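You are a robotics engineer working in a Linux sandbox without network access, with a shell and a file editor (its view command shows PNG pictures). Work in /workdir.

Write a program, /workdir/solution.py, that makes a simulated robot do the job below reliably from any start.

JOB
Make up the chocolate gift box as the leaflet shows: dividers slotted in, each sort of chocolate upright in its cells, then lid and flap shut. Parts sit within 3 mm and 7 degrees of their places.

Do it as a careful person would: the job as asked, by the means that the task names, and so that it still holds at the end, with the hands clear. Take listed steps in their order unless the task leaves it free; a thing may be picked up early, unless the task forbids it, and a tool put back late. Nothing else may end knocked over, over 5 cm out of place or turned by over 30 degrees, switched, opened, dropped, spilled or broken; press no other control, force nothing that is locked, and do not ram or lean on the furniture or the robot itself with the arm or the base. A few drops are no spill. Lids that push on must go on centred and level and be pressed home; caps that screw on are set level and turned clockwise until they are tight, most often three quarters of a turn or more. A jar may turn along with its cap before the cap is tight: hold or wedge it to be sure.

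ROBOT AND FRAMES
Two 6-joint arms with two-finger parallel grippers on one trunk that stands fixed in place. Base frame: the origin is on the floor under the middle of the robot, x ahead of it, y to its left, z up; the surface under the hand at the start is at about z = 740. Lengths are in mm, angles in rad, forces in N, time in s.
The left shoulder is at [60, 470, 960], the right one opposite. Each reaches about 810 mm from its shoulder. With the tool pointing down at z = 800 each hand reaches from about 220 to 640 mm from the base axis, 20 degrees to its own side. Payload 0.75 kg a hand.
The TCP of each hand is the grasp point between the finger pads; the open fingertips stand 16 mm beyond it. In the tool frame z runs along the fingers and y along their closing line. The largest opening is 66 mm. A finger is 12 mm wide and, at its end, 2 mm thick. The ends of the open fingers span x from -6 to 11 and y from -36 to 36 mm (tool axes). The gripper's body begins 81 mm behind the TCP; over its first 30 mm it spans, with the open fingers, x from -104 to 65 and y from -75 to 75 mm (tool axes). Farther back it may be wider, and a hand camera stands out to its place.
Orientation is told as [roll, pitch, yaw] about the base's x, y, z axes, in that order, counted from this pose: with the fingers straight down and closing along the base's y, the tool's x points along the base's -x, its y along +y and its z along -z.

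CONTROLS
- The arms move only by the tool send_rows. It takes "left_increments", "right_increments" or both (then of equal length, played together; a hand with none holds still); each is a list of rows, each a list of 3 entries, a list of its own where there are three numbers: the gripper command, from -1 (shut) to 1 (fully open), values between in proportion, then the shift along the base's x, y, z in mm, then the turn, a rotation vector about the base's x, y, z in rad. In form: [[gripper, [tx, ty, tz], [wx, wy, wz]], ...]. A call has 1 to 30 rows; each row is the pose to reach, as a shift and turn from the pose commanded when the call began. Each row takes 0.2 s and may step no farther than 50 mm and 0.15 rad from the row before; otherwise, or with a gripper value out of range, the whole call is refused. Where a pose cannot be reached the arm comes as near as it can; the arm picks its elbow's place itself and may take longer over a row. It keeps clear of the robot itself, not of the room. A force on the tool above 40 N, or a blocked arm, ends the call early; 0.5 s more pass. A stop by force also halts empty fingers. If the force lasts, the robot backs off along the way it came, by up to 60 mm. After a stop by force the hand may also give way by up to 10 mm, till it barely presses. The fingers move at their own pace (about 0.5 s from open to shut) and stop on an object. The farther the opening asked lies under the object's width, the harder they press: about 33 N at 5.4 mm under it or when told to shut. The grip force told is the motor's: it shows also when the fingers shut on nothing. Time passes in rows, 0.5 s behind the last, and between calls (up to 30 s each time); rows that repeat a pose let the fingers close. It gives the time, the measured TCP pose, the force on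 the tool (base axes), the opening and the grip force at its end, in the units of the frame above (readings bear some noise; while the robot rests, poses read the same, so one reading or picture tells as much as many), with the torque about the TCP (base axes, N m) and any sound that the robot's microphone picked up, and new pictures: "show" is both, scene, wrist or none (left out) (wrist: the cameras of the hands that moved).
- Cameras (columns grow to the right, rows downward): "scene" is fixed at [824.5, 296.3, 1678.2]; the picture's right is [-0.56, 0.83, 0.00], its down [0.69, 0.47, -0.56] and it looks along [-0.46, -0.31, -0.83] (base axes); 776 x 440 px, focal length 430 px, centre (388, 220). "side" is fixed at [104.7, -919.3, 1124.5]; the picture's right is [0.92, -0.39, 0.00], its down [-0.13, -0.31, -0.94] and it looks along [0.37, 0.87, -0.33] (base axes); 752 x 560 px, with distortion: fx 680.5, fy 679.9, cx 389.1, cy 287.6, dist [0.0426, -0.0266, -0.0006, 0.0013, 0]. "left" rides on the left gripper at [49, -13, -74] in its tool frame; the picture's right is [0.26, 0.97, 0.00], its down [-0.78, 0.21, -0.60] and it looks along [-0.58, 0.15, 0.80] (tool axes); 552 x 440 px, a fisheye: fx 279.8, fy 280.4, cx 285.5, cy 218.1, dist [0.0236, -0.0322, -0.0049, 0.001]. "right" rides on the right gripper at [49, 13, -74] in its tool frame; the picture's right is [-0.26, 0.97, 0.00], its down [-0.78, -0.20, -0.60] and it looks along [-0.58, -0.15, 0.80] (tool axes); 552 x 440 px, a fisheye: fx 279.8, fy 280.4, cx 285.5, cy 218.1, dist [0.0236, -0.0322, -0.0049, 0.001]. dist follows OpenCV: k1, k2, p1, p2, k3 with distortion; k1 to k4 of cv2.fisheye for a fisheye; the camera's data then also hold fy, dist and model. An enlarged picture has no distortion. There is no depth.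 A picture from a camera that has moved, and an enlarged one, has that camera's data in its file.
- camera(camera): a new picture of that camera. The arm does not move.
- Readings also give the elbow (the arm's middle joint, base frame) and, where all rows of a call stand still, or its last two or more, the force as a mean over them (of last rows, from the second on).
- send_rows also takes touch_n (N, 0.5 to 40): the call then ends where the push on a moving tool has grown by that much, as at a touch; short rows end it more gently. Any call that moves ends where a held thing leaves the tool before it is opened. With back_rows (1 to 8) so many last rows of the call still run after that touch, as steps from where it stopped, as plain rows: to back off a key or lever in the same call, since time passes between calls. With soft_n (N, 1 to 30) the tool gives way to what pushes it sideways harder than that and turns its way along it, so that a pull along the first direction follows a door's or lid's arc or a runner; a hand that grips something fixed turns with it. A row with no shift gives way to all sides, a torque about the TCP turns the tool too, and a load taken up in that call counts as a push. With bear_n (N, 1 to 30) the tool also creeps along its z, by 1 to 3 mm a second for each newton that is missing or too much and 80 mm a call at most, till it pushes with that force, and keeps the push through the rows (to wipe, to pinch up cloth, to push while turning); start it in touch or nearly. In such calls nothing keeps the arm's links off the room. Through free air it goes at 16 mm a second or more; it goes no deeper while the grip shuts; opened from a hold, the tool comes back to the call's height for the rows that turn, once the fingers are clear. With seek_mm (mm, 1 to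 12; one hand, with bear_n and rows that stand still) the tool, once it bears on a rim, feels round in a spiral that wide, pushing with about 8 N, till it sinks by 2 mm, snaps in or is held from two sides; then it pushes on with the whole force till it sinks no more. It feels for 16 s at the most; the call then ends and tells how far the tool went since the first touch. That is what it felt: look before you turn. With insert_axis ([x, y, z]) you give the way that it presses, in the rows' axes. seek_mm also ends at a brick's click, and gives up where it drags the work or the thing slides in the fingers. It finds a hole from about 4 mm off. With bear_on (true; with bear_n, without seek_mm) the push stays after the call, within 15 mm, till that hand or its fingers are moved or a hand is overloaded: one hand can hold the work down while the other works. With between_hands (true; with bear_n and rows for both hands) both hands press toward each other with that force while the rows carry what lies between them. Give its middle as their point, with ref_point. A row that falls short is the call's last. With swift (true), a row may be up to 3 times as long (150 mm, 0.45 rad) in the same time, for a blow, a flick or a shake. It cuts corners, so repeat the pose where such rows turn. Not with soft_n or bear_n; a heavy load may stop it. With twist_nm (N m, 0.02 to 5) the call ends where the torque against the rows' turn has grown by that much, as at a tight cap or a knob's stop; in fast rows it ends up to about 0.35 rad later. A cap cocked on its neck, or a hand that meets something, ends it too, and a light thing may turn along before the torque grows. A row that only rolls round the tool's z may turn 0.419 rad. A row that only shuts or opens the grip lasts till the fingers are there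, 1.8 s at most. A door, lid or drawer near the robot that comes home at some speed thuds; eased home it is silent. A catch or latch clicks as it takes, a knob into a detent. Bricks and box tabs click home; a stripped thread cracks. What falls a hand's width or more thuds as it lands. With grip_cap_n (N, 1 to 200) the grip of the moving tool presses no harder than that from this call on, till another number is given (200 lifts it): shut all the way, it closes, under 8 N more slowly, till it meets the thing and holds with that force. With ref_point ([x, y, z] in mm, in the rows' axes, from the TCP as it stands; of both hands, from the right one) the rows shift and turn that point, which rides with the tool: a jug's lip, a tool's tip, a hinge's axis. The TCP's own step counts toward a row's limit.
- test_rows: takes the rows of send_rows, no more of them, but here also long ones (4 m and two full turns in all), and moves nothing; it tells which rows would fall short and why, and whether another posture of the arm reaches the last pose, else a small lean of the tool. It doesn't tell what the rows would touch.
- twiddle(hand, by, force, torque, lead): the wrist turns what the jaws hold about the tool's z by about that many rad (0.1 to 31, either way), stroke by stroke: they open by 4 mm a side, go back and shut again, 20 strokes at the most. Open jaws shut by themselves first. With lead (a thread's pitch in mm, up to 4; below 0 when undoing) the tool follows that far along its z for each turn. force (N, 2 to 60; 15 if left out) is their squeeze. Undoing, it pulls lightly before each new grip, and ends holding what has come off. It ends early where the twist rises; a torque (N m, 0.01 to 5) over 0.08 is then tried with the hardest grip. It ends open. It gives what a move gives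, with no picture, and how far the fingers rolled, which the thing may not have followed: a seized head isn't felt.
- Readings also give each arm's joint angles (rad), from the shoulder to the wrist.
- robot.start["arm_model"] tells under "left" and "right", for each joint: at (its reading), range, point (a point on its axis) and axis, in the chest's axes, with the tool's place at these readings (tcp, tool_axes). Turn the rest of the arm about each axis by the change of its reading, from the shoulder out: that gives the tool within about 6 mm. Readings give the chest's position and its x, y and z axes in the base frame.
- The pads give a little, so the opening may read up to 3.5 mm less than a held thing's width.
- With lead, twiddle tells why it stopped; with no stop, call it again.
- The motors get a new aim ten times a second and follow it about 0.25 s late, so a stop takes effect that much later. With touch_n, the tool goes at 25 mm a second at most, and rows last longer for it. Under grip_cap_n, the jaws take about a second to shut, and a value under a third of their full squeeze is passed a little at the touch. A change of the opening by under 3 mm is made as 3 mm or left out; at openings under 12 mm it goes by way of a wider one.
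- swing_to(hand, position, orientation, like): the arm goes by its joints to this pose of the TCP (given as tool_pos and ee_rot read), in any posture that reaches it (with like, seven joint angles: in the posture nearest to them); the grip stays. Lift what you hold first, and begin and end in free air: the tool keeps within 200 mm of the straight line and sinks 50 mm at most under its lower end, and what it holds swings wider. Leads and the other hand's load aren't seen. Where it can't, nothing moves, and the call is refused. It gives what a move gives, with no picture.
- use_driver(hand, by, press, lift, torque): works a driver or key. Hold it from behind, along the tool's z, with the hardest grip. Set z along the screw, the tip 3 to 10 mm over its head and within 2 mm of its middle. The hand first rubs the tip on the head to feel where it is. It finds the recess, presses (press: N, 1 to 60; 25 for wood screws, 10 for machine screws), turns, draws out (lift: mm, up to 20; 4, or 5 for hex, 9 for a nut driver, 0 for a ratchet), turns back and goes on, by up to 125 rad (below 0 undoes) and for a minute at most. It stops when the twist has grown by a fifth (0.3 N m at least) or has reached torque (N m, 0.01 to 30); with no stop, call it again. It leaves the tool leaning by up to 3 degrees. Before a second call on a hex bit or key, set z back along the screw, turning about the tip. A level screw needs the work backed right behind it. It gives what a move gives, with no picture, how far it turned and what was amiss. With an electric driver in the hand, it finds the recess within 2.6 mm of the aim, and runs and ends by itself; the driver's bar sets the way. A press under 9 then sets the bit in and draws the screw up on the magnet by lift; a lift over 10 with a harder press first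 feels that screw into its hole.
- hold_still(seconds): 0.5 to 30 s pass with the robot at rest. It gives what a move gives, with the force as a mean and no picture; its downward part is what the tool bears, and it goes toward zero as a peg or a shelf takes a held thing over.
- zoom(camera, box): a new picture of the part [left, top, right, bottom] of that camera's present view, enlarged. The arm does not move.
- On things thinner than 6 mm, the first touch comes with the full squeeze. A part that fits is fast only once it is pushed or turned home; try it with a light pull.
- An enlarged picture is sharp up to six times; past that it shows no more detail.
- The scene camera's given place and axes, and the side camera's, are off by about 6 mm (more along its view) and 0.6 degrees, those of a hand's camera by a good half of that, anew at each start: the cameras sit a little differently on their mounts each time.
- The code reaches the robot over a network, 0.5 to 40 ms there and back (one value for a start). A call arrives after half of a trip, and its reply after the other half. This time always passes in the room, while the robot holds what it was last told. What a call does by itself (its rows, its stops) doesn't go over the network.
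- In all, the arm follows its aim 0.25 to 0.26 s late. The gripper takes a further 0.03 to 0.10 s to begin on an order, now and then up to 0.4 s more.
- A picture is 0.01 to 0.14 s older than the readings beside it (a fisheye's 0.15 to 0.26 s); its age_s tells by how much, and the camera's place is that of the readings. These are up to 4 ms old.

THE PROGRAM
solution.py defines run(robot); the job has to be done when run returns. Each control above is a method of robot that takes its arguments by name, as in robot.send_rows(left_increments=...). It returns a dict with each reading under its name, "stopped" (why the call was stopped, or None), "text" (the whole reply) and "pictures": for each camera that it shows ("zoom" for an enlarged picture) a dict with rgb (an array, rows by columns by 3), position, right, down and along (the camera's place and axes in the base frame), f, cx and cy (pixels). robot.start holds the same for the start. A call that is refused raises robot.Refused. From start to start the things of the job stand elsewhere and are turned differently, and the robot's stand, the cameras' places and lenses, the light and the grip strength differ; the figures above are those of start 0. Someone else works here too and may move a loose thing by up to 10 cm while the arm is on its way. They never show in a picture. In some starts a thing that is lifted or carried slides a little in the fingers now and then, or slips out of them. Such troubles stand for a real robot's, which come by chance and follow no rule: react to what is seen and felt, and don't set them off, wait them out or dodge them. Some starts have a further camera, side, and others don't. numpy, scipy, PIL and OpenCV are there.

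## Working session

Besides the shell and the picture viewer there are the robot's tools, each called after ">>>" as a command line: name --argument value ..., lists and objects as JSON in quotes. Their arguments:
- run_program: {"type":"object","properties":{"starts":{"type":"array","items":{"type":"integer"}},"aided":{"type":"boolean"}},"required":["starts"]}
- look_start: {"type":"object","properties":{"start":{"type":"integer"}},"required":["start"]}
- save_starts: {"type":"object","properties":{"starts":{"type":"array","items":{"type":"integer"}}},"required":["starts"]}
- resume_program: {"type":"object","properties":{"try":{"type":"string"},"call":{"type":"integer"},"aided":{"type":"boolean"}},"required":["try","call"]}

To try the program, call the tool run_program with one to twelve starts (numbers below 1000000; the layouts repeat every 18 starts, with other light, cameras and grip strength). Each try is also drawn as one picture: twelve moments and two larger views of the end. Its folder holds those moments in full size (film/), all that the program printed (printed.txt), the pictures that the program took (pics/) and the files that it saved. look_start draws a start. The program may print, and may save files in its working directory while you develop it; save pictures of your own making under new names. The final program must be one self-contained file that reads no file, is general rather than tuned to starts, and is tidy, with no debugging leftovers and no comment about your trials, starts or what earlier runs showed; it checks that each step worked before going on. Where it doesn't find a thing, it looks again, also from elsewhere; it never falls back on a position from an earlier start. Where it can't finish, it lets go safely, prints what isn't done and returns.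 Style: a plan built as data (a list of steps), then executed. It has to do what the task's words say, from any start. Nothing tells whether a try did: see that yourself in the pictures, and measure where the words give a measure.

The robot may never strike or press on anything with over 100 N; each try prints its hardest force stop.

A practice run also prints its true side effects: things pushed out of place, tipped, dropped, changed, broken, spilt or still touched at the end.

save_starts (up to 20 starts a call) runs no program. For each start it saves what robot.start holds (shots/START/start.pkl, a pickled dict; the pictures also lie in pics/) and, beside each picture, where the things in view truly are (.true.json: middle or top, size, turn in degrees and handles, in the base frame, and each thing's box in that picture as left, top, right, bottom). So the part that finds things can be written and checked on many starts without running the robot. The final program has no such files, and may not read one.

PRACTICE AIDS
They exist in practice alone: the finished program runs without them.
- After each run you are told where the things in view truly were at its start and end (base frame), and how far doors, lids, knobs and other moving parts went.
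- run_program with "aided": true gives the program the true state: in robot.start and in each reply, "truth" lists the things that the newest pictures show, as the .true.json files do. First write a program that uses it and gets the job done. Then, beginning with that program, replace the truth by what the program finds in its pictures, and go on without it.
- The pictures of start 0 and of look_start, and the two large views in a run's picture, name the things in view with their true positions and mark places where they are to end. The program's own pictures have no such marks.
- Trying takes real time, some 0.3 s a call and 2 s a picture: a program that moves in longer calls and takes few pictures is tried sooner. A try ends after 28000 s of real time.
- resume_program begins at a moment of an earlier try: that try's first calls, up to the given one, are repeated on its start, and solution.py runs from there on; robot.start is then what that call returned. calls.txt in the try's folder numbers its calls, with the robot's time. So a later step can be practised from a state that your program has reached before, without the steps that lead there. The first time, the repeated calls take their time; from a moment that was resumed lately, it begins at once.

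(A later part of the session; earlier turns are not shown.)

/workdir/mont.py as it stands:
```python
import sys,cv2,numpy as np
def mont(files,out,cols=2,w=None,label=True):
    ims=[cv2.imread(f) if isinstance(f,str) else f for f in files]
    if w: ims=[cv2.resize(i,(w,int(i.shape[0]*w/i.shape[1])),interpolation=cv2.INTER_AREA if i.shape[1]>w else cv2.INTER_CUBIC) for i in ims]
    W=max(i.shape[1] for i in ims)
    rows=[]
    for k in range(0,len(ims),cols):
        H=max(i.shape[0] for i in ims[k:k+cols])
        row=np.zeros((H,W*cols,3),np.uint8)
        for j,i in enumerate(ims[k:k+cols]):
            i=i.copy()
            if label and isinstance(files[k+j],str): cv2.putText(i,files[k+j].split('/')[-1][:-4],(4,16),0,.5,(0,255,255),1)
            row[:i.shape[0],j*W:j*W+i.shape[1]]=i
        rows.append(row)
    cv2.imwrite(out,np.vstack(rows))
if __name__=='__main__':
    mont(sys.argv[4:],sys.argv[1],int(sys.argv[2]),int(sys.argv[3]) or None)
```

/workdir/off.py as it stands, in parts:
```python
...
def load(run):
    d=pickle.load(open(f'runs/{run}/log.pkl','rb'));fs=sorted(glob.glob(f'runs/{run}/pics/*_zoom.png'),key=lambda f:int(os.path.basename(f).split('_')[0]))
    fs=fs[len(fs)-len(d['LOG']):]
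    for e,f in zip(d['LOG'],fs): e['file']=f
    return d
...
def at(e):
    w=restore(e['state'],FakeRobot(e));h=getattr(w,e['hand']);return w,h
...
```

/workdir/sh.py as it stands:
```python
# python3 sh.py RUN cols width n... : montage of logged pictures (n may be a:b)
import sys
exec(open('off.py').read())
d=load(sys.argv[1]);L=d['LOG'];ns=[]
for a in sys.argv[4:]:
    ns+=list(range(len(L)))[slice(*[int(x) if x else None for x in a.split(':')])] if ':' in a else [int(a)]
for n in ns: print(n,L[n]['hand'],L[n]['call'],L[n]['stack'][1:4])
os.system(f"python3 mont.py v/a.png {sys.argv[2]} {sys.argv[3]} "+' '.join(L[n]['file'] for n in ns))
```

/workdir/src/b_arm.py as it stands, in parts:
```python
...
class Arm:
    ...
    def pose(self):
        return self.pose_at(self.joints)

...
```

```bash
cd /workdir && python3 - <<'E'
exec(open('off.py').read())
d=load('054_start324');L=d['LOG']
for e in L:
    if 655<e['call']<712:
        T=[(t['name'][:4],t['centre'],t['yaw'],t['tilt']) for t in e['truth'] or [] if 'box' in t['name']]
        w,h=at(e);print(e['n'],e['call'],e['hand'],e['stack'][1:3],T,w.bench.box[:2,3],h.pose[:3,3],h.pose[:3,2])
E
```

```text
183 664 right ['look_at_box', 'check_cell'] [('choc', [351.0, 16.0, 757.0], -32.0, 0)] [341.4  17.3] [288.4  42.3 829.8] [-0.1  0.3 -1. ]
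184 665 right ['look_at_box', 'check_cell'] [('choc', [351.0, 16.0, 757.0], -32.0, 0)] [341.3  17.7] [288.4  42.3 829.8] [-0.1  0.3 -1. ]
185 667 right ['see_chocolate', 'pick_chocolate'] [('choc', [351.0, 16.0, 757.0], -32.0, 0)] [341.2  17.5] [426.2 -90.5 800. ] [-0.4  0.2 -0.9]
186 669 right ['see_chocolate', 'pick_chocolate'] [('choc', [351.0, 16.0, 757.0], -32.0, 0)] [341.2  17.5] [402.9 -70.5 813.3] [-0. -0. -1.]
187 674 right ['lift_chocolate', 'pick_chocolate'] [('choc', [351.0, 12.0, 773.0], -31.0, 14)] [341.2  17.5] [402.5 -74.6 795.6] [-0. -0. -1.]
188 681 right ['see_chocolate', 'pick_chocolate'] [('choc', [289.0, -57.0, 773.0], -11.0, 14)] [341.2  17.5] [461.1 -16.3 791.6] [-0.   0.5 -0.9]
189 689 right ['lift_chocolate', 'pick_chocolate'] [('choc', [289.0, -57.0, 773.0], -11.0, 14)] [341.2  17.5] [469.8   5.8 793.9] [ 0.   0.5 -0.9]
190 697 right ['see_chocolate', 'pick_chocolate'] [('choc', [289.0, -57.0, 773.0], -11.0, 14)] [341.2  17.5] [ 387.5 -165.3  805.9] [-0.2 -0.6 -0.8]
191 702 right ['look_at_box', 'view_of_box'] [('choc', [289.0, -57.0, 773.0], -11.0, 14)] [341.2  17.5] [356.3  20.6 888.9] [ 0.   0.1 -1. ]
192 706 left ['look_down', 'find_box'] [('choc', [289.0, -57.0, 773.0], -11.0, 14)] [341.2  17.5] [417.6 103.9 982.6] [ 0.1 -0.1 -1. ]
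193 709 right ['look_at_box', 'view_of_box'] [('choc', [289.0, -57.0, 773.0], -11.0, 14)] [278.9 -64.9] [299.9 -49.2 890.1] [-0. -0. -1.]
194 711 right ['look_down', 'survey'] [('choc', [289.0, -57.0, 773.0], -11.0, 14)] [281. -59.] [ 422.9 -150.5  965. ] [ 0.5  0.1 -0.9]
```

```bash
cd /workdir && python3 sh.py 054_start324 3 480 184 185 186 187 188 191 >/dev/null; grep -n "see foil \[40" -B3 runs/054_start324/dbg.txt | head; grep -n "strays" runs/054_start324/dbg.txt | head -3
```

```text
377-   placed 4 nut [ 0.1 -0.2] 0.92 1.0 [('nut ', [299.0, 48.0, 756.0], 0)]
378-RESULT 4 right from [-2.2  0.2] to [ 0.1 -0.2] calls 20 box [ 0.4 -1.3 -0.3] dsag [-0.9 -3.   1.  -1.5 -0.7 -0.9] w 50.3
379-   placed 4 nut [ 0.1 -0.3] 0.94 1.0 [('nut ', [299.0, 48.0, 756.0], 0)]
380:   see foil [402.6 -74.7 757.6] [ 0.5  0.9 -0. ] 1.2548850688235689 18.5 ('right', np.float64(-90.0), 44, np.False_)
381:   see foil [404.4 -74.1 757.3] [ 0.5  0.9 -0. ] -1.782364679134048 17.0 ('right', np.float64(-90.0), 44, np.False_)
235:   strays
409:   strays
476:   strays
```

View /workdir/v/a.png

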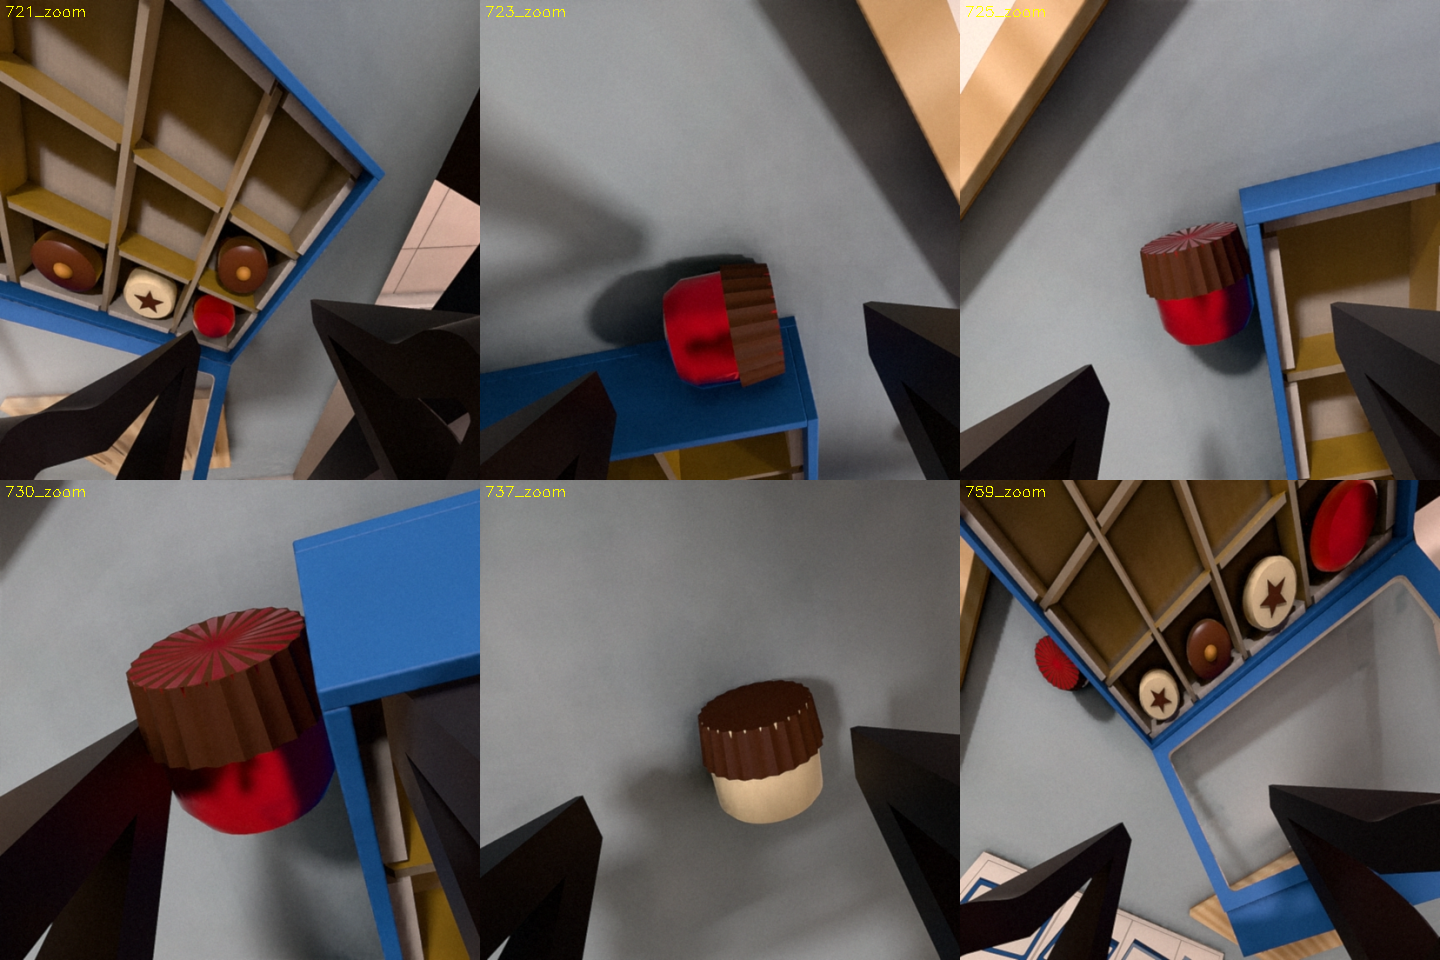

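```bash
cd /workdir; ls; cmp solution.py solution_052.py && echo same; wc -l solution.py src/*.py; diff -r src src_052 | head -200
```

```text
__pycache__
dev.py
dr.sh
ds.sh
dsum.py
e1.py
e10.py
e11.py
e12.py
e13.py
e14.py
e15.py
e2.py
e20.py
e21.py
e22.py
e3.py
e4.py
e5.py
e6.py
e7.py
e8.py
e9.py
ed.py
ends.py
fin.sh
kin0.pkl
lib0.py
m
mdbg.py
mdbg2.py
mdbg3.py
meas.py
mk.sh
mock.py
mont.py
o327.py
off.py
osag.py
p1.py
p2.py
p3.py
p4.py
pics
r.py
reg.sh
res.py
rs.py
runs
sh.py
shots
solution.py
solution_047.py
solution_052.py
src
src_040
src_047
src_050
src_052
start0
t1.py
t10.py
t100.py
t101.py
t102.py
t103.py
t104.py
t105.py
t11.py
t12.py
t13.py
t14.py
t15.py
t16.py
t17.py
t18.py
t19.py
t2.py
t20.py
t21.py
t22.py
t23.py
t24.py
t25.py
t26.py
t27.py
t28.py
t29.py
t3.py
t30.py
t31.py
t32.py
t33.py
t34.py
t35.py
t36.py
t37.py
t38.py
t39.py
t4.py
t40.py
t41.py
t42.py
t43.py
t44.py
t45.py
t46.py
t47.py
t48.py
t49.py
t5.py
t50.py
t51.py
t52.py
t53.py
t54.py
t55.py
t56.py
t57.py
t58.py
t6.py
t60.py
t61.py
t62.py
t7.py
t70.py
t71.py
t72.py
t73.py
t74.py
t75.py
t76.py
t77.py
t78.py
t79.py
t8.py
t80.py
t81.py
t82.py
t83.py
t84.py
t85.py
t86.py
t9.py
t90.py
t91.py
t92.py
t93.py
t94.py
t95.py
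t96.py
t97.py
t98.py
t99.py
v
vis0.py
same
  2517 solution.py
    97 src/a_base.py
   181 src/b_arm.py
   187 src/c_view.py
   157 src/d_solids.py
   231 src/e_choc.py
   126 src/f_hand.py
   109 src/g_bench.py
   258 src/h_worker.py
   139 src/i_survey.py
   112 src/j_box.py
   164 src/k_div.py
   399 src/l_pack.py
   119 src/m_lid.py
   223 src/n_stock.py
    47 src/z_run.py
  5066 total
diff -r src/b_arm.py src_052/b_arm.py
9d8
< LEEWAY = np.array([6, 14, 12, 6, 10, 8]) * 1e-3     # how far friction alone may seem to change a joint's sag
152,157c151,152
<     def settle(self, goal, across=1.0, along=1.5, angle=0.03, tries=4, leeway=np.inf):
<         """Moves, then corrects until the readings agree with the goal; the later tries ask for less.
< 
<         Where the hand may be held up, a small leeway keeps the corrections from building up a push.
<         """
<         bounds = self.sag - leeway, self.sag + leeway
---
>     def settle(self, goal, across=1.0, along=1.5, angle=0.03, tries=4):
>         """Moves, then corrects until the readings agree with the goal; the later tries ask for less."""
162d156
<             self.sag = np.clip(self.sag, *bounds)
180,181c174,175
<         """Whether the fingers press on something, inward or outward."""
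<         return not -3 < self.width - self.opening < 0.7 and self.force > 1.5
---
>         """Whether the fingers press on something."""
>         return self.width > self.opening + 0.7 and self.force > 1.5
diff -r src/l_pack.py src_052/l_pack.py
247,251c247,250
< def release_in_cell(hand):
<     """Opens the fingers a little, lifts them out and opens them wide. If they wedge, they try from higher up."""
<     hand.take(None)
<     for _ in range(4):
<         width, low = hand.width, hand.pose
---
> def release_in_cell(work, hand):
>     """Opens the fingers a little and lifts them. If they wedge between the dividers, they try higher up."""
>     for _ in range(3):
>         width = hand.width
254,259c253
<             hand.move(shifted(hand.pose, 21 * UP), step=6)
<             hand.settle(shifted(low, 21 * UP), across=8, along=6, angle=0.1, tries=2)
<             hand.grip(50, rows=4)
<             if hand.width > 44:
<                 break
<             hand.move(low, step=6, learn=False)
---
>             break
261,269c255,259
<         hand.settle(shifted(low, 3 * UP), along=1, leeway=LEEWAY)
<     hand.move(shifted(hand.pose, 25 * UP))
< 
< 
< def draw_pinched(hand, grip, way):
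<     """Moves a pinched chocolate by a way. The pads centre it on their closing line only, if they missed the grip."""
<     astray, closing = ((hand.pose - grip) @ [0, 0, TIP, 1])[:3], grip[:3, 1]
<     with suppress(Trouble):                     # it may slip from the fingers on the way
<         hand.settle(shifted(grip, astray - astray @ closing * closing + way), across=0.6, along=1.2, tries=6, leeway=LEEWAY)
---
>         hand.settle(shifted(hand.pose, 3 * UP), along=1)
>     hand.take(None)
>     hand.move(shifted(hand.pose, 17 * UP), step=6)
>     hand.opening = 50
>     hand.move(shifted(hand.pose, 29 * UP))
291c281
<     hand.settle(goal(0), across=0.7, along=1, tries=10, leeway=LEEWAY)
---
>     hand.settle(goal(0), across=0.7, along=1, tries=10)
293c283
<     release_in_cell(hand)
---
>     release_in_cell(work, hand)
350,352c340,341
<         grip = box @ shifted(grip, offset)
<         hand.settle(shifted(grip, 9 * UP), across=0.8, along=2, tries=6)
<         hand.settle(grip, across=1, along=0.8, tries=4, leeway=LEEWAY)
---
>         hand.settle(box @ shifted(grip, offset + 9 * UP), across=0.8, along=2, tries=6)
>         hand.settle(box @ shifted(grip, offset), across=1, along=0.8, tries=5)
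355,356c344,345
<             draw_pinched(hand, grip, 1.5 * UP - box[:3, :3] @ offset)
<         release_in_cell(hand)
---
>             hand.settle(box @ shifted(grip, 1.5 * UP), across=0.6, along=1.2, tries=8)
>         release_in_cell(work, hand)
diff -r src/n_stock.py src_052/n_stock.py
130c130
<         hand.settle(box @ grip, across=0.8, along=0.8, tries=3, leeway=LEEWAY)
---
>         hand.settle(box @ grip, across=0.8, along=0.8, tries=3)
138,139c138,140
<             draw_pinched(hand, box @ grip, box[:3, :3] @ way)
<         release_in_cell(hand)
---
>             with suppress(Trouble):             # the crest may slip from the fingers on the way
>                 hand.settle(box @ shifted(grip, way), across=0.6, along=2, tries=4)
>         release_in_cell(work, hand)
195c196
<             release_in_cell(hand)
---
>             release_in_cell(work, hand)
```

```bash
cd /workdir; cat src/l_pack.py
```

```text
# ------------------------------------------------------------------ packing chocolates
# A chocolate is gripped across its axis. Its lean is the angle, about the closing line, from the
# fingers' line to its axis: zero when gripped from straight above its top. One that lies or stands
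# on its head is gripped with the hand leaning one way and set down with it leaning the other way.

BEARING = 13.5              # where along the tool the pads bear on a chocolate
LEANS = np.radians(np.arange(-180, 180, 7.5))
SPINS = np.radians(np.arange(0, 360, 15))
SPUN = frame(about(2, SPINS))
DROPS = (2, 3.5, 5, 6.5, 8)  # how far over a cell's floor the fingers may let go, for want of room to open in it
OFF_CENTRE = 2.1            # how far from its cell's middle a chocolate may be seen to stand
STEP_COST = 7.0             # what one more grip is worth, against cramped poses


def chocolate_hold(lean, shallower=0.0):
    """The pose in the tool of a chocolate that is gripped with this lean."""
    rotation = about(1, np.pi - np.asarray(lean))
    height = np.interp(np.abs(lean), [0.4, 1.0, 2.0], [19.0, 17.0, 12.5])
    return frame(rotation, (BEARING + shallower) * UP - height[..., None] * rotation[..., 2])


def lean_of(hold):
    return np.arctan2(hold[0, 2], -hold[2, 2])


def askew(hold):
    return abs(hold[1, 2]) > 0.25


def free_cell(bench, chocolate):
    """A cell for this sort that holds no other chocolate, or None. One that was filled before comes last."""
    others = [carry(inv(bench.box), each.middle) for each in bench.chocolates if each is not chocolate]
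    return min((cell for cell, (sort, place) in enumerate(CELLS) if sort == chocolate.sort and cell not in bench.packed
                and all(abs(other - place)[:2].max() > 25 for other in others)), key=bench.filled.count, default=None)


def free_spots(work, hand, chocolate=None):
    """A few roomy places on the table or the tray where this hand can set a chocolate down and grip it anew.

    Where its cell is too far off for this hand, they are places that the other one reaches too.
    """
    bench = work.bench
    cell = chocolate and free_cell(bench, chocolate)
    too_far = cell is not None and norm((carry(bench.box, CELLS[cell][1]) - hand.shoulder)[:2]) > 670
    supports = [(x, y, bench.supports([x, y, TABLE], 28)) for x, y in product(range(280, 521, 20), range(-420, 421, 20))]
    spots = np.array([[x, y, tops[0]] for x, y, tops in supports
                      if tops == [TABLE] or tops == [BOARD_TOP] and y < bench.box[1, 3]])
    standing = [(pose, block, is_round) for pose, block, is_round in bench.obstacles([chocolate]) if block[1, 2] > 0]
    room = np.min([distances(standing, spots + height * UP, 90.0) - spread for height, spread in ((15, 0), (70, 0), (130, 20))]
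                  + [30 + distances(bench.obstacles([chocolate]), spots + 14 * UP, 90.0) + 60 * (spots[:, 2] > TABLE)], 0)
    stretch = [(norm(spots[:, :2] - each.shoulder[:2], axis=1) - 400) / 70 for each in (work.hands if too_far else [hand])]
    cost = np.square(stretch).max(0) + ((spots[:, 0] - 400) / 80) ** 2 + 0.004 * (90 - room) ** 2
    chosen, left_behind = [], [chocolate.pose[:3, 3]] if chocolate else []
    for spot in spots[np.argsort(cost)]:
        if len(chosen) < 3 and all(norm(spot - other) > 55 for other in chosen + left_behind):
            chosen.append(spot)
    return chosen


def ways_down(work, hand, chocolate, hold, spots):
    """The cheapest way to set down a chocolate that is held so: (cost, its pose there, its cell or None)."""
    lean, cell = lean_of(hold), free_cell(work.bench, chocolate)
    balls, ways = gripper_balls(30), [(np.inf, None, None)]

    def consider(cost, poses, cell=None):
        cost = cost + (work.rate_grips(hand, poses @ inv(hold), 34, chocolate, least=2, ample=10) if cell is None else
                       work.rate(hand, poses @ inv(hold), balls, [chocolate, "hand"], least=0.6, ample=3))
        ways.append((cost.min(), poses[cost.argmin()], cell))

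    foot = np.r_[chocolate.middle[:2], carry(chocolate.pose, chocolate.hull(0))[:, 2].min()]
    for spot in spots:                  # whatever the grip, it can be set down as it stood or lay
        consider(4 * STEP_COST, flat(*spot) @ SPUN @ shifted(chocolate.pose, -foot))
    if askew(hold):
        return min(ways, key=lambda way: way[0])
    if abs(lean) < 0.55 and cell is not None:
        seen_end_on = 2.5 * np.exp(-((lean - 0.48) / 0.2) ** 2)
        drops = np.repeat(DROPS, len(SPINS))
        poses = shifted(np.tile(work.bench.box @ flat(*CELLS[cell][1]) @ SPUN, (len(DROPS), 1, 1)), np.outer(drops, UP))
        consider(4 * lean ** 2 + seen_end_on + 0.3 * drops, poses, cell)
    for spot in spots:
        for tilt, steps in ((0, 1), (np.pi / 2, 2)):
            for short in (0, 0.2, 0.35):
                pitch = abs(lean) - tilt - short
                if abs(pitch) < 0.95 and (short == 0 or pitch > 0.45):
                    rotation = about(1, -np.sign(lean) * (tilt + short)) @ turn_onto(
                        about(1, lean - np.pi) @ hold[:3, 2], UP) @ about(1, lean - np.pi) @ hold[:3, :3]
                    lowest = (chocolate.hull(0) @ rotation.T)[:, 2].min()
                    poses = flat(*spot) @ SPUN @ frame(rotation, -10 * rotation[:, 2] * [1, 1, 0] - lowest * UP)
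                    cost = STEP_COST * steps + 15 * short ** 2 + 2 * pitch ** 2
                    if tilt:
                        cost = cost + next_grip_cost(work, hand, chocolate, spot, poses[:, :3, 2], balls)
                    consider(cost, poses)
    return min(ways, key=lambda way: way[0])


def lying_turn(axis):
    """The rotation of a lying chocolate whose y axis is level."""
    return about(2, np.arctan2(axis[..., 1], axis[..., 0])) @ about(1, np.pi / 2)


def next_grip_cost(work, hand, chocolate, spot, axes, balls):
    """For each direction in which a chocolate could lie on a spot, the cost of the grip that rights it."""
    turns = lying_turn(axes)
    poses = frame(turns, spot + RADIUS * UP - 12 * turns[..., 2])
    return np.min([work.rate(hand, poses @ flat(0, 0, 0, spin) @ inv(chocolate_hold(lean)), balls, [chocolate, "hand"], ample=6)
                   for spin in (0, np.pi) for lean in (-0.85, 0.85)], 0)


def turning_cost(hand, tools, loyalty):
    """What it costs to turn the hand to these poses. A wide turn asks for a new look, and costs the loyalty."""
    angles = np.arccos(np.clip(((tools[:, :3, :3] * hand.pose[:3, :3]).sum((1, 2)) - 1) / 2, -1, 1))
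    return 0.3 * angles + loyalty * (angles > 0.28)


def plan_grip(work, chocolate, hands, loyalty=0):
    """The cheapest grip on a chocolate, its way down counted in: (cost, hand, tool pose, hold, opening)."""
    pose = chocolate.pose
    if abs(chocolate.axis[2]) < 0.7:
        across = unit(np.cross(UP, chocolate.axis))
        pose = frame(np.stack([np.cross(across, chocolate.axis), across, chocolate.axis], 1), pose[:3, 3])
    best = (np.inf,) + (None,) * 4
    for hand in hands:
        spots, onward = free_spots(work, hand, chocolate), {}
        for opening, shallower, least, penalty in ((44, 0, 2.5, 0), (35, 0, 1, 3), (31, 1.5, 0, 8)):
            if best[0] < penalty + STEP_COST * round(np.arccos(np.clip(chocolate.axis[2], -1, 1)) / (np.pi / 2)) + 2:
                break
            holds = chocolate_hold(LEANS, shallower)
            tools = (pose @ SPUN)[None] @ inv(holds)[:, None]
            fair = (tools[..., 2, 2] < -0.52) & (abs(tools[..., 2, 1]) < 0.55)
            cost = np.full(fair.shape, np.inf)
            cost[fair] = (work.rate_grips(hand, tools[fair], opening, chocolate, least, least + 6)
                          + penalty + 8 * tools[fair][:, 2, 1] ** 2 + 3 * (1 + tools[fair][:, 2, 2])
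                          + turning_cost(hand, tools[fair], loyalty))
            for k in np.flatnonzero(cost.min(1) < best[0]):
                if k not in onward:
                    onward[k] = ways_down(work, hand, chocolate, holds[k], spots)[0]
                if cost[k].min() + onward[k] < best[0]:
                    best = cost[k].min() + onward[k], hand, tools[k, cost[k].argmin()], holds[k], opening
    if best[0] < 6 * STEP_COST:
        return best
    return min(best, plan_any_grip(work, chocolate, hands, loyalty), key=lambda plan: plan[0])


def plan_any_grip(work, chocolate, hands, loyalty):
    """A grip from any side, for a chocolate that is too hemmed in or too far off to be gripped across its axis."""
    turns = np.array([tool_turn(yaw, lean) for yaw in np.radians(np.arange(0, 360, 5)) for lean in np.linspace(-0.95, 0.95, 21)])
    along = np.minimum(abs(turns[:, :, 1] @ chocolate.axis), 1)
    widths = 2 * RADIUS * np.sqrt(1 - along ** 2) + HEIGHT[chocolate.sort] * along
    best = (np.inf,) + (None,) * 4
    for hand, opening, short in product(hands, (43, 37, 32), (0, 4, 7)):
        tools = frame(turns, chocolate.middle) @ flat(0, 0, -BEARING - short)
        cost = (work.rate_grips(hand, tools, opening, chocolate, least=0, ample=6)
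                + turning_cost(hand, tools, loyalty) + 4 * STEP_COST + 0.4 * widths + 0.1 * short ** 2
                + np.where(opening > widths + 3, 30 / np.maximum(opening - widths, 3), np.inf))
        if cost.min() < best[0]:
            best = cost.min(), hand, tools[cost.argmin()], inv(tools[cost.argmin()]) @ chocolate.pose, opening
    return best


def see_chocolate(work, hand, chocolate):
    """Looks at a loose chocolate and corrects what is known of it; returns how much higher this arm sees it."""
    bench = work.bench
    view = work.look(hand, chocolate.middle + block_corners(np.outer([-1, 1], [38, 38, 12])))
    view = view.without(bench.covers(bench.box, view.pose[:3, 3], chocolate.middle))
    tops = bench.supports(chocolate.middle, 30)
    found = likeliest(rank_chocolates(view, rest_guesses([np.r_[chocolate.middle[:2], top] for top in tops]), 20, 8))
    wanted = [sort for cell, (sort, _) in enumerate(CELLS) if cell not in bench.packed]
    if found is None or found.axis[2] > 0.7 and found.sort not in wanted:
        bench.phantoms.append(chocolate.middle)
        raise Trouble(f"the {chocolate.sort} chocolate isn't where it was")
    lowest = carry(found.pose, found.hull(0))[:, 2].min()
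    rise = min((lowest - top for top in tops), key=abs) * UP
    chocolate.sort, chocolate.pose = found.sort, shifted(found.pose, -rise)
    return rise


def see_held_chocolate(hand, view):
    """Corrects the chocolate's pose in the hand."""
    if hand.width < 18:
        raise Trouble("the chocolate is not in the hand")
    if askew(hand.hold):
        return
    fits = []
    for swing in (0, 0.35, -0.35, 0.8, -0.8):
        hold = nudge([0, 0, BEARING, 0, swing, 0]) @ shifted(hand.hold, -BEARING * UP)
        fits.append(fit_chocolate(view, Chocolate(hand.held.sort, hand.pose @ hold), [3, 0.7, 2.5, 0.01, 0.07, 0.01],
                                  hand.pose[:3, :3]))
        if fits[-1][1] > 0.8:
            break
    found, share = max(fits, key=lambda each: each[1])
    if share < 0.45:
        raise Trouble("the chocolate isn't in the hand as it should be")
    dbg("   hold", (inv(hand.pose) @ found.pose)[:3, 3] - hand.hold[:3, 3], np.degrees([lean_of(hand.hold), lean_of(inv(hand.pose) @ found.pose)]), round(share, 2), len(fits))
    hand.hold = inv(hand.pose) @ found.pose


def lift_chocolate(work, hand, chocolate, hold, height):
    work.bench.chocolates.remove(chocolate)
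    hand.take(chocolate, hold, np.array([[0, 0, 12.5, 16.0]]))
    hand.move(shifted(hand.pose, height * UP), step=8)
    see_held_chocolate(hand, work.look(hand, carry(hand.pose @ hold, chocolate.hull(10))))


def pick_chocolate(work, chocolate):
    """Picks a chocolate up; returns the hand and how much higher it sees things there."""
    hands = work.hands if chocolate.middle[1] > -150 else [work.right]
    tool = None
    for loyalty in (2, 12, 50, 50, 50):
        if tool is None:
            cost, hand, tool, hold, opening = plan_grip(work, chocolate, hands)
        hand = hand or work.right
        work.park(work.other(hand))
        hand.opening = 52
        work.travel(hand, work.viewpoint(hand, chocolate.middle, 170) if tool is None else work.backed_off(hand, tool, 42))
        rise, hover, planned = see_chocolate(work, hand, chocolate), hand.pose, tool
        cost, _, tool, hold, opening = plan_grip(work, chocolate, [hand], loyalty * (planned is not None))
        dbg("   see", chocolate.sort, chocolate.middle, chocolate.axis, rise[2], round(cost, 1), tool is not None and (hand.name, np.degrees(lean_of(hold)).round(), opening, askew(hold)))
        if planned is not None and tool is not None and norm(turn_of(tool[:3, :3] @ hover[:3, :3].T)) < 0.3:
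            break
    else:
        raise Trouble(f"no grip on the {chocolate.sort} chocolate can be found")
    tool = shifted(tool, rise)
    hand.opening = opening
    hand.settle(work.backed_off(hand, tool, 20), across=2.5, along=4, tries=2)
    hand.settle(tool, along=1)
    hand.grip(0, cap=5, rows=9)
    lift_chocolate(work, hand, chocolate, hold, 28)
    return hand, rise


def set_on_spot(work, hand, pose, rise):
    chocolate, tool = hand.held, shifted(pose @ inv(hand.hold), rise)
    dbg("   spot", hand.name, pose[:3, 3], pose[:3, 2])
    work.travel(hand, shifted(tool, 22 * UP))
    hand.settle(shifted(tool, 0.5 * UP), across=3, along=1.2, angle=0.05, tries=3)
    hand.grip(hand.width + 14, rows=5)
    hand.take(None)
    posture = np.eye(3) if pose[2, 2] > 0.7 else lying_turn(pose[:3, 2])
    place = carry(pose, 10 * UP)
    chocolate.pose = resting(chocolate.sort, posture, np.r_[place[:2], work.bench.supports(place)[0]])
    work.bench.chocolates.insert(0, chocolate)
    hand.move(work.backed_off(hand, hand.pose, 30))


def release_in_cell(hand):
    """Opens the fingers a little, lifts them out and opens them wide. If they wedge, they try from higher up."""
    hand.take(None)
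    for _ in range(4):
        width, low = hand.width, hand.pose
        hand.grip(width + 3.6, rows=6)
        if hand.width > width + 2.6 and hand.force < 10:
            hand.move(shifted(hand.pose, 21 * UP), step=6)
            hand.settle(shifted(low, 21 * UP), across=8, along=6, angle=0.1, tries=2)
            hand.grip(50, rows=4)
            if hand.width > 44:
                break
            hand.move(low, step=6, learn=False)
        hand.grip(width - 2, rows=6)
        hand.settle(shifted(low, 3 * UP), along=1, leeway=LEEWAY)
    hand.move(shifted(hand.pose, 25 * UP))


def draw_pinched(hand, grip, way):
    """Moves a pinched chocolate by a way. The pads centre it on their closing line only, if they missed the grip."""
    astray, closing = ((hand.pose - grip) @ [0, 0, TIP, 1])[:3], grip[:3, 1]
    with suppress(Trouble):                     # it may slip from the fingers on the way
        hand.settle(shifted(grip, astray - astray @ closing * closing + way), across=0.6, along=1.2, tries=6, leeway=LEEWAY)


def set_in_cell(work, hand, pose):
    """Sets the held chocolate into a cell, unless it turns out to have moved in the fingers."""
    place, box, planned = inv(work.bench.box) @ pose, work.bench.box, hand.hold

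    def goal(lift):
        return box @ shifted(place, lift * UP) @ inv(hand.hold)

    work.travel(hand, goal(38))
    for _ in range(3):
        view = work.look_at_box(hand)
        box = work.see_box(view)
        see_held_chocolate(hand, view)
        if norm(six_of(inv(planned) @ hand.hold) * [1, 1, 1, 10, 10, 0]) > 2.5:
            return
        far = hand.error(goal(38))[0]
        hand.settle(goal(30), across=2, along=3, tries=6)
        if far < 14:
            break
    hand.move(goal(3), step=8)
    hand.settle(goal(0), across=0.7, along=1, tries=10, leeway=LEEWAY)
    dbg("   cell", six_of(inv(box @ levelled(place, FLOOR)) @ hand.pose @ hand.hold) * [1, 1, 1, 57, 57, 57], hand.width, 'yaw', round(np.degrees(yaw_of(place))))
    release_in_cell(hand)


def see_in_cell(work, view, box, cell):
    """How far from a cell's middle its chocolate stands; None if none of the right sort is seen upright there."""
    sort, place = CELLS[cell]
    wanted = Chocolate(sort, box @ flat(*place))
    view = view.without(work.bench.covers(box, view.pose[:3, 3], wanted.middle))
    evidence = colour_evidence(view)
    guess = match_chocolate(view, evidence, [wanted], 6)[0][1]
    found, share = max((fit_chocolate(view, start, [3, 3, 0.1, 0.002, 0.002, 0.001], box[:3, :3], CUP_TOP + 1, reach)
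                        for start, reach in ((guess, 2.5), (guess, 1.0), (wanted, 1.0))), key=lambda each: each[1])
    offset = carry(inv(box), found.pose[:3, 3])[:2] - place[:2]
    dbg("   placed", cell, sort, offset, round(share, 2), round(face_score(view, evidence, found), 2), truth_near(work.left, found.middle))
    if share < 0.55 or face_score(view, evidence, found) < 0.1 or wrong_end(view, found) or abs(offset).max() > 7:
        return None
    score = max(match_chocolate(view, evidence, [found], 1)[0][0], 0.5)
    rivals = [(score + 2.5 * share, found)] + rank_chocolates(view, rest_guesses([wanted.pose[:3, 3]]), 8, 1.5, in_cell=True)
    best = max(rivals, key=lambda rival: rival[0] + 0.35 * min(rival[1].axis[2], 0))[1]
    return offset if best.axis[2] > 0.7 else None


def note_cell(bench, cell, offset):
    bench.packed.pop(cell, None)
    if offset is not None:
        bench.packed[cell] = Chocolate(CELLS[cell][0], flat(*CELLS[cell][1] + np.r_[offset, 0]))


def check_cell(work, hand, cell):
    """Looks at a cell and notes it as packed; returns the box's pose in that view and the chocolate's offset."""
    view = work.look_at_box(hand)
    sort, place = CELLS[cell]
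    wanted = Chocolate(sort, work.bench.box @ flat(*place))
    box = work.see_box(view.without([carry(wanted.pose, wanted.hull(4))]))
    offset = see_in_cell(work, view, box, cell)
    note_cell(work.bench, cell, offset)
    if offset is None:
        raise Trouble(f"the {sort} chocolate doesn't stand in its cell")
    return box, np.r_[offset, 0]


def draw_to_middle(work, cell, offset, hands):
    """Grips a chocolate by its shoulders and draws it to the middle of its cell; returns the hand."""
    bench, options = work.bench, []
    grips = np.array([grip_pose(CELLS[cell][1] + 20 * UP, spin, lean) for spin in SPINS for lean in (0, -0.15, 0.15, -0.3, 0.3)])
    for hand in hands:
        cost = sum(work.rate(hand, bench.box @ poses, gripper_balls(31), [bench.packed[cell], "hand"], least=-1.5, ample=2)
                   for poses in (shifted(grips, offset), grips))
        options.append((cost.min() + 0.6 * hands.index(hand), hand, grips[cost.argmin()]))
    cost, hand, grip = min(options, key=lambda option: option[0])
    if not np.isfinite(cost):
        raise Trouble("the fingers have no room to centre a chocolate")
    work.park(work.other(hand))
    hand.opening = 31
    work.travel(hand, bench.box @ shifted(grip, offset + 34 * UP))
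    box, offset = check_cell(work, hand, cell)
    if norm(offset) > OFF_CENTRE - 0.2:
        grip = box @ shifted(grip, offset)
        hand.settle(shifted(grip, 9 * UP), across=0.8, along=2, tries=6)
        hand.settle(grip, across=1, along=0.8, tries=4, leeway=LEEWAY)
        hand.grip(0, cap=5, rows=9)
        if hand.width > 18:
            draw_pinched(hand, grip, 1.5 * UP - box[:3, :3] @ offset)
        release_in_cell(hand)
    return hand


def settle_cell(work, hand, cell):
    """Checks a chocolate in its cell, and centres it where it stands too far out."""
    for attempt in range(5):
        offset = check_cell(work, hand, cell)[1]
        if norm(offset) < OFF_CENTRE + 0.1 * attempt:
            return
        hand = draw_to_middle(work, cell, offset, [hand, work.other(hand)])
    raise Trouble(f"the {CELLS[cell][0]} chocolate can't be centred")


def pack_chocolate(work, count):
    """Handles chocolates, strays in the box from the top down and then the easiest first, until so many are packed."""
    bench = work.bench
    for _ in range(7):
        if len(bench.packed) >= count:
            return
        if not bench.chocolates:
            raise Trouble("no loose chocolate is in sight")
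        chocolate = min(bench.chocolates, key=lambda each: 3 * count_near(bench.misses, each.middle) - round(each.axis[2])
                        + norm(each.middle - bench.box[:3, 3]) / 1000
                        - bench.in_box(each.middle) * (3 + (each.middle[2] - TABLE) / 15))
        bench.misses.append(chocolate.middle)
        hand, rise = (pick_stray if bench.in_box(chocolate.middle) else pick_chocolate)(work, chocolate)
        bench.misses.pop()
        for _ in range(4):
            cost, pose, cell = ways_down(work, hand, chocolate, hand.hold, free_spots(work, hand, chocolate))
            if pose is None:
                raise Trouble("there is no place to set the chocolate down")
            if cell is None:
                set_on_spot(work, hand, pose, rise)
            else:
                set_in_cell(work, hand, pose)
            if hand.held is None:
                break
        else:
            raise Trouble("the chocolate keeps sliding in the fingers")
        if cell is not None:
            bench.filled.append(cell)
            settle_cell(work, hand, cell)
    raise Trouble("a chocolate doesn't come to stand in its cell")
```

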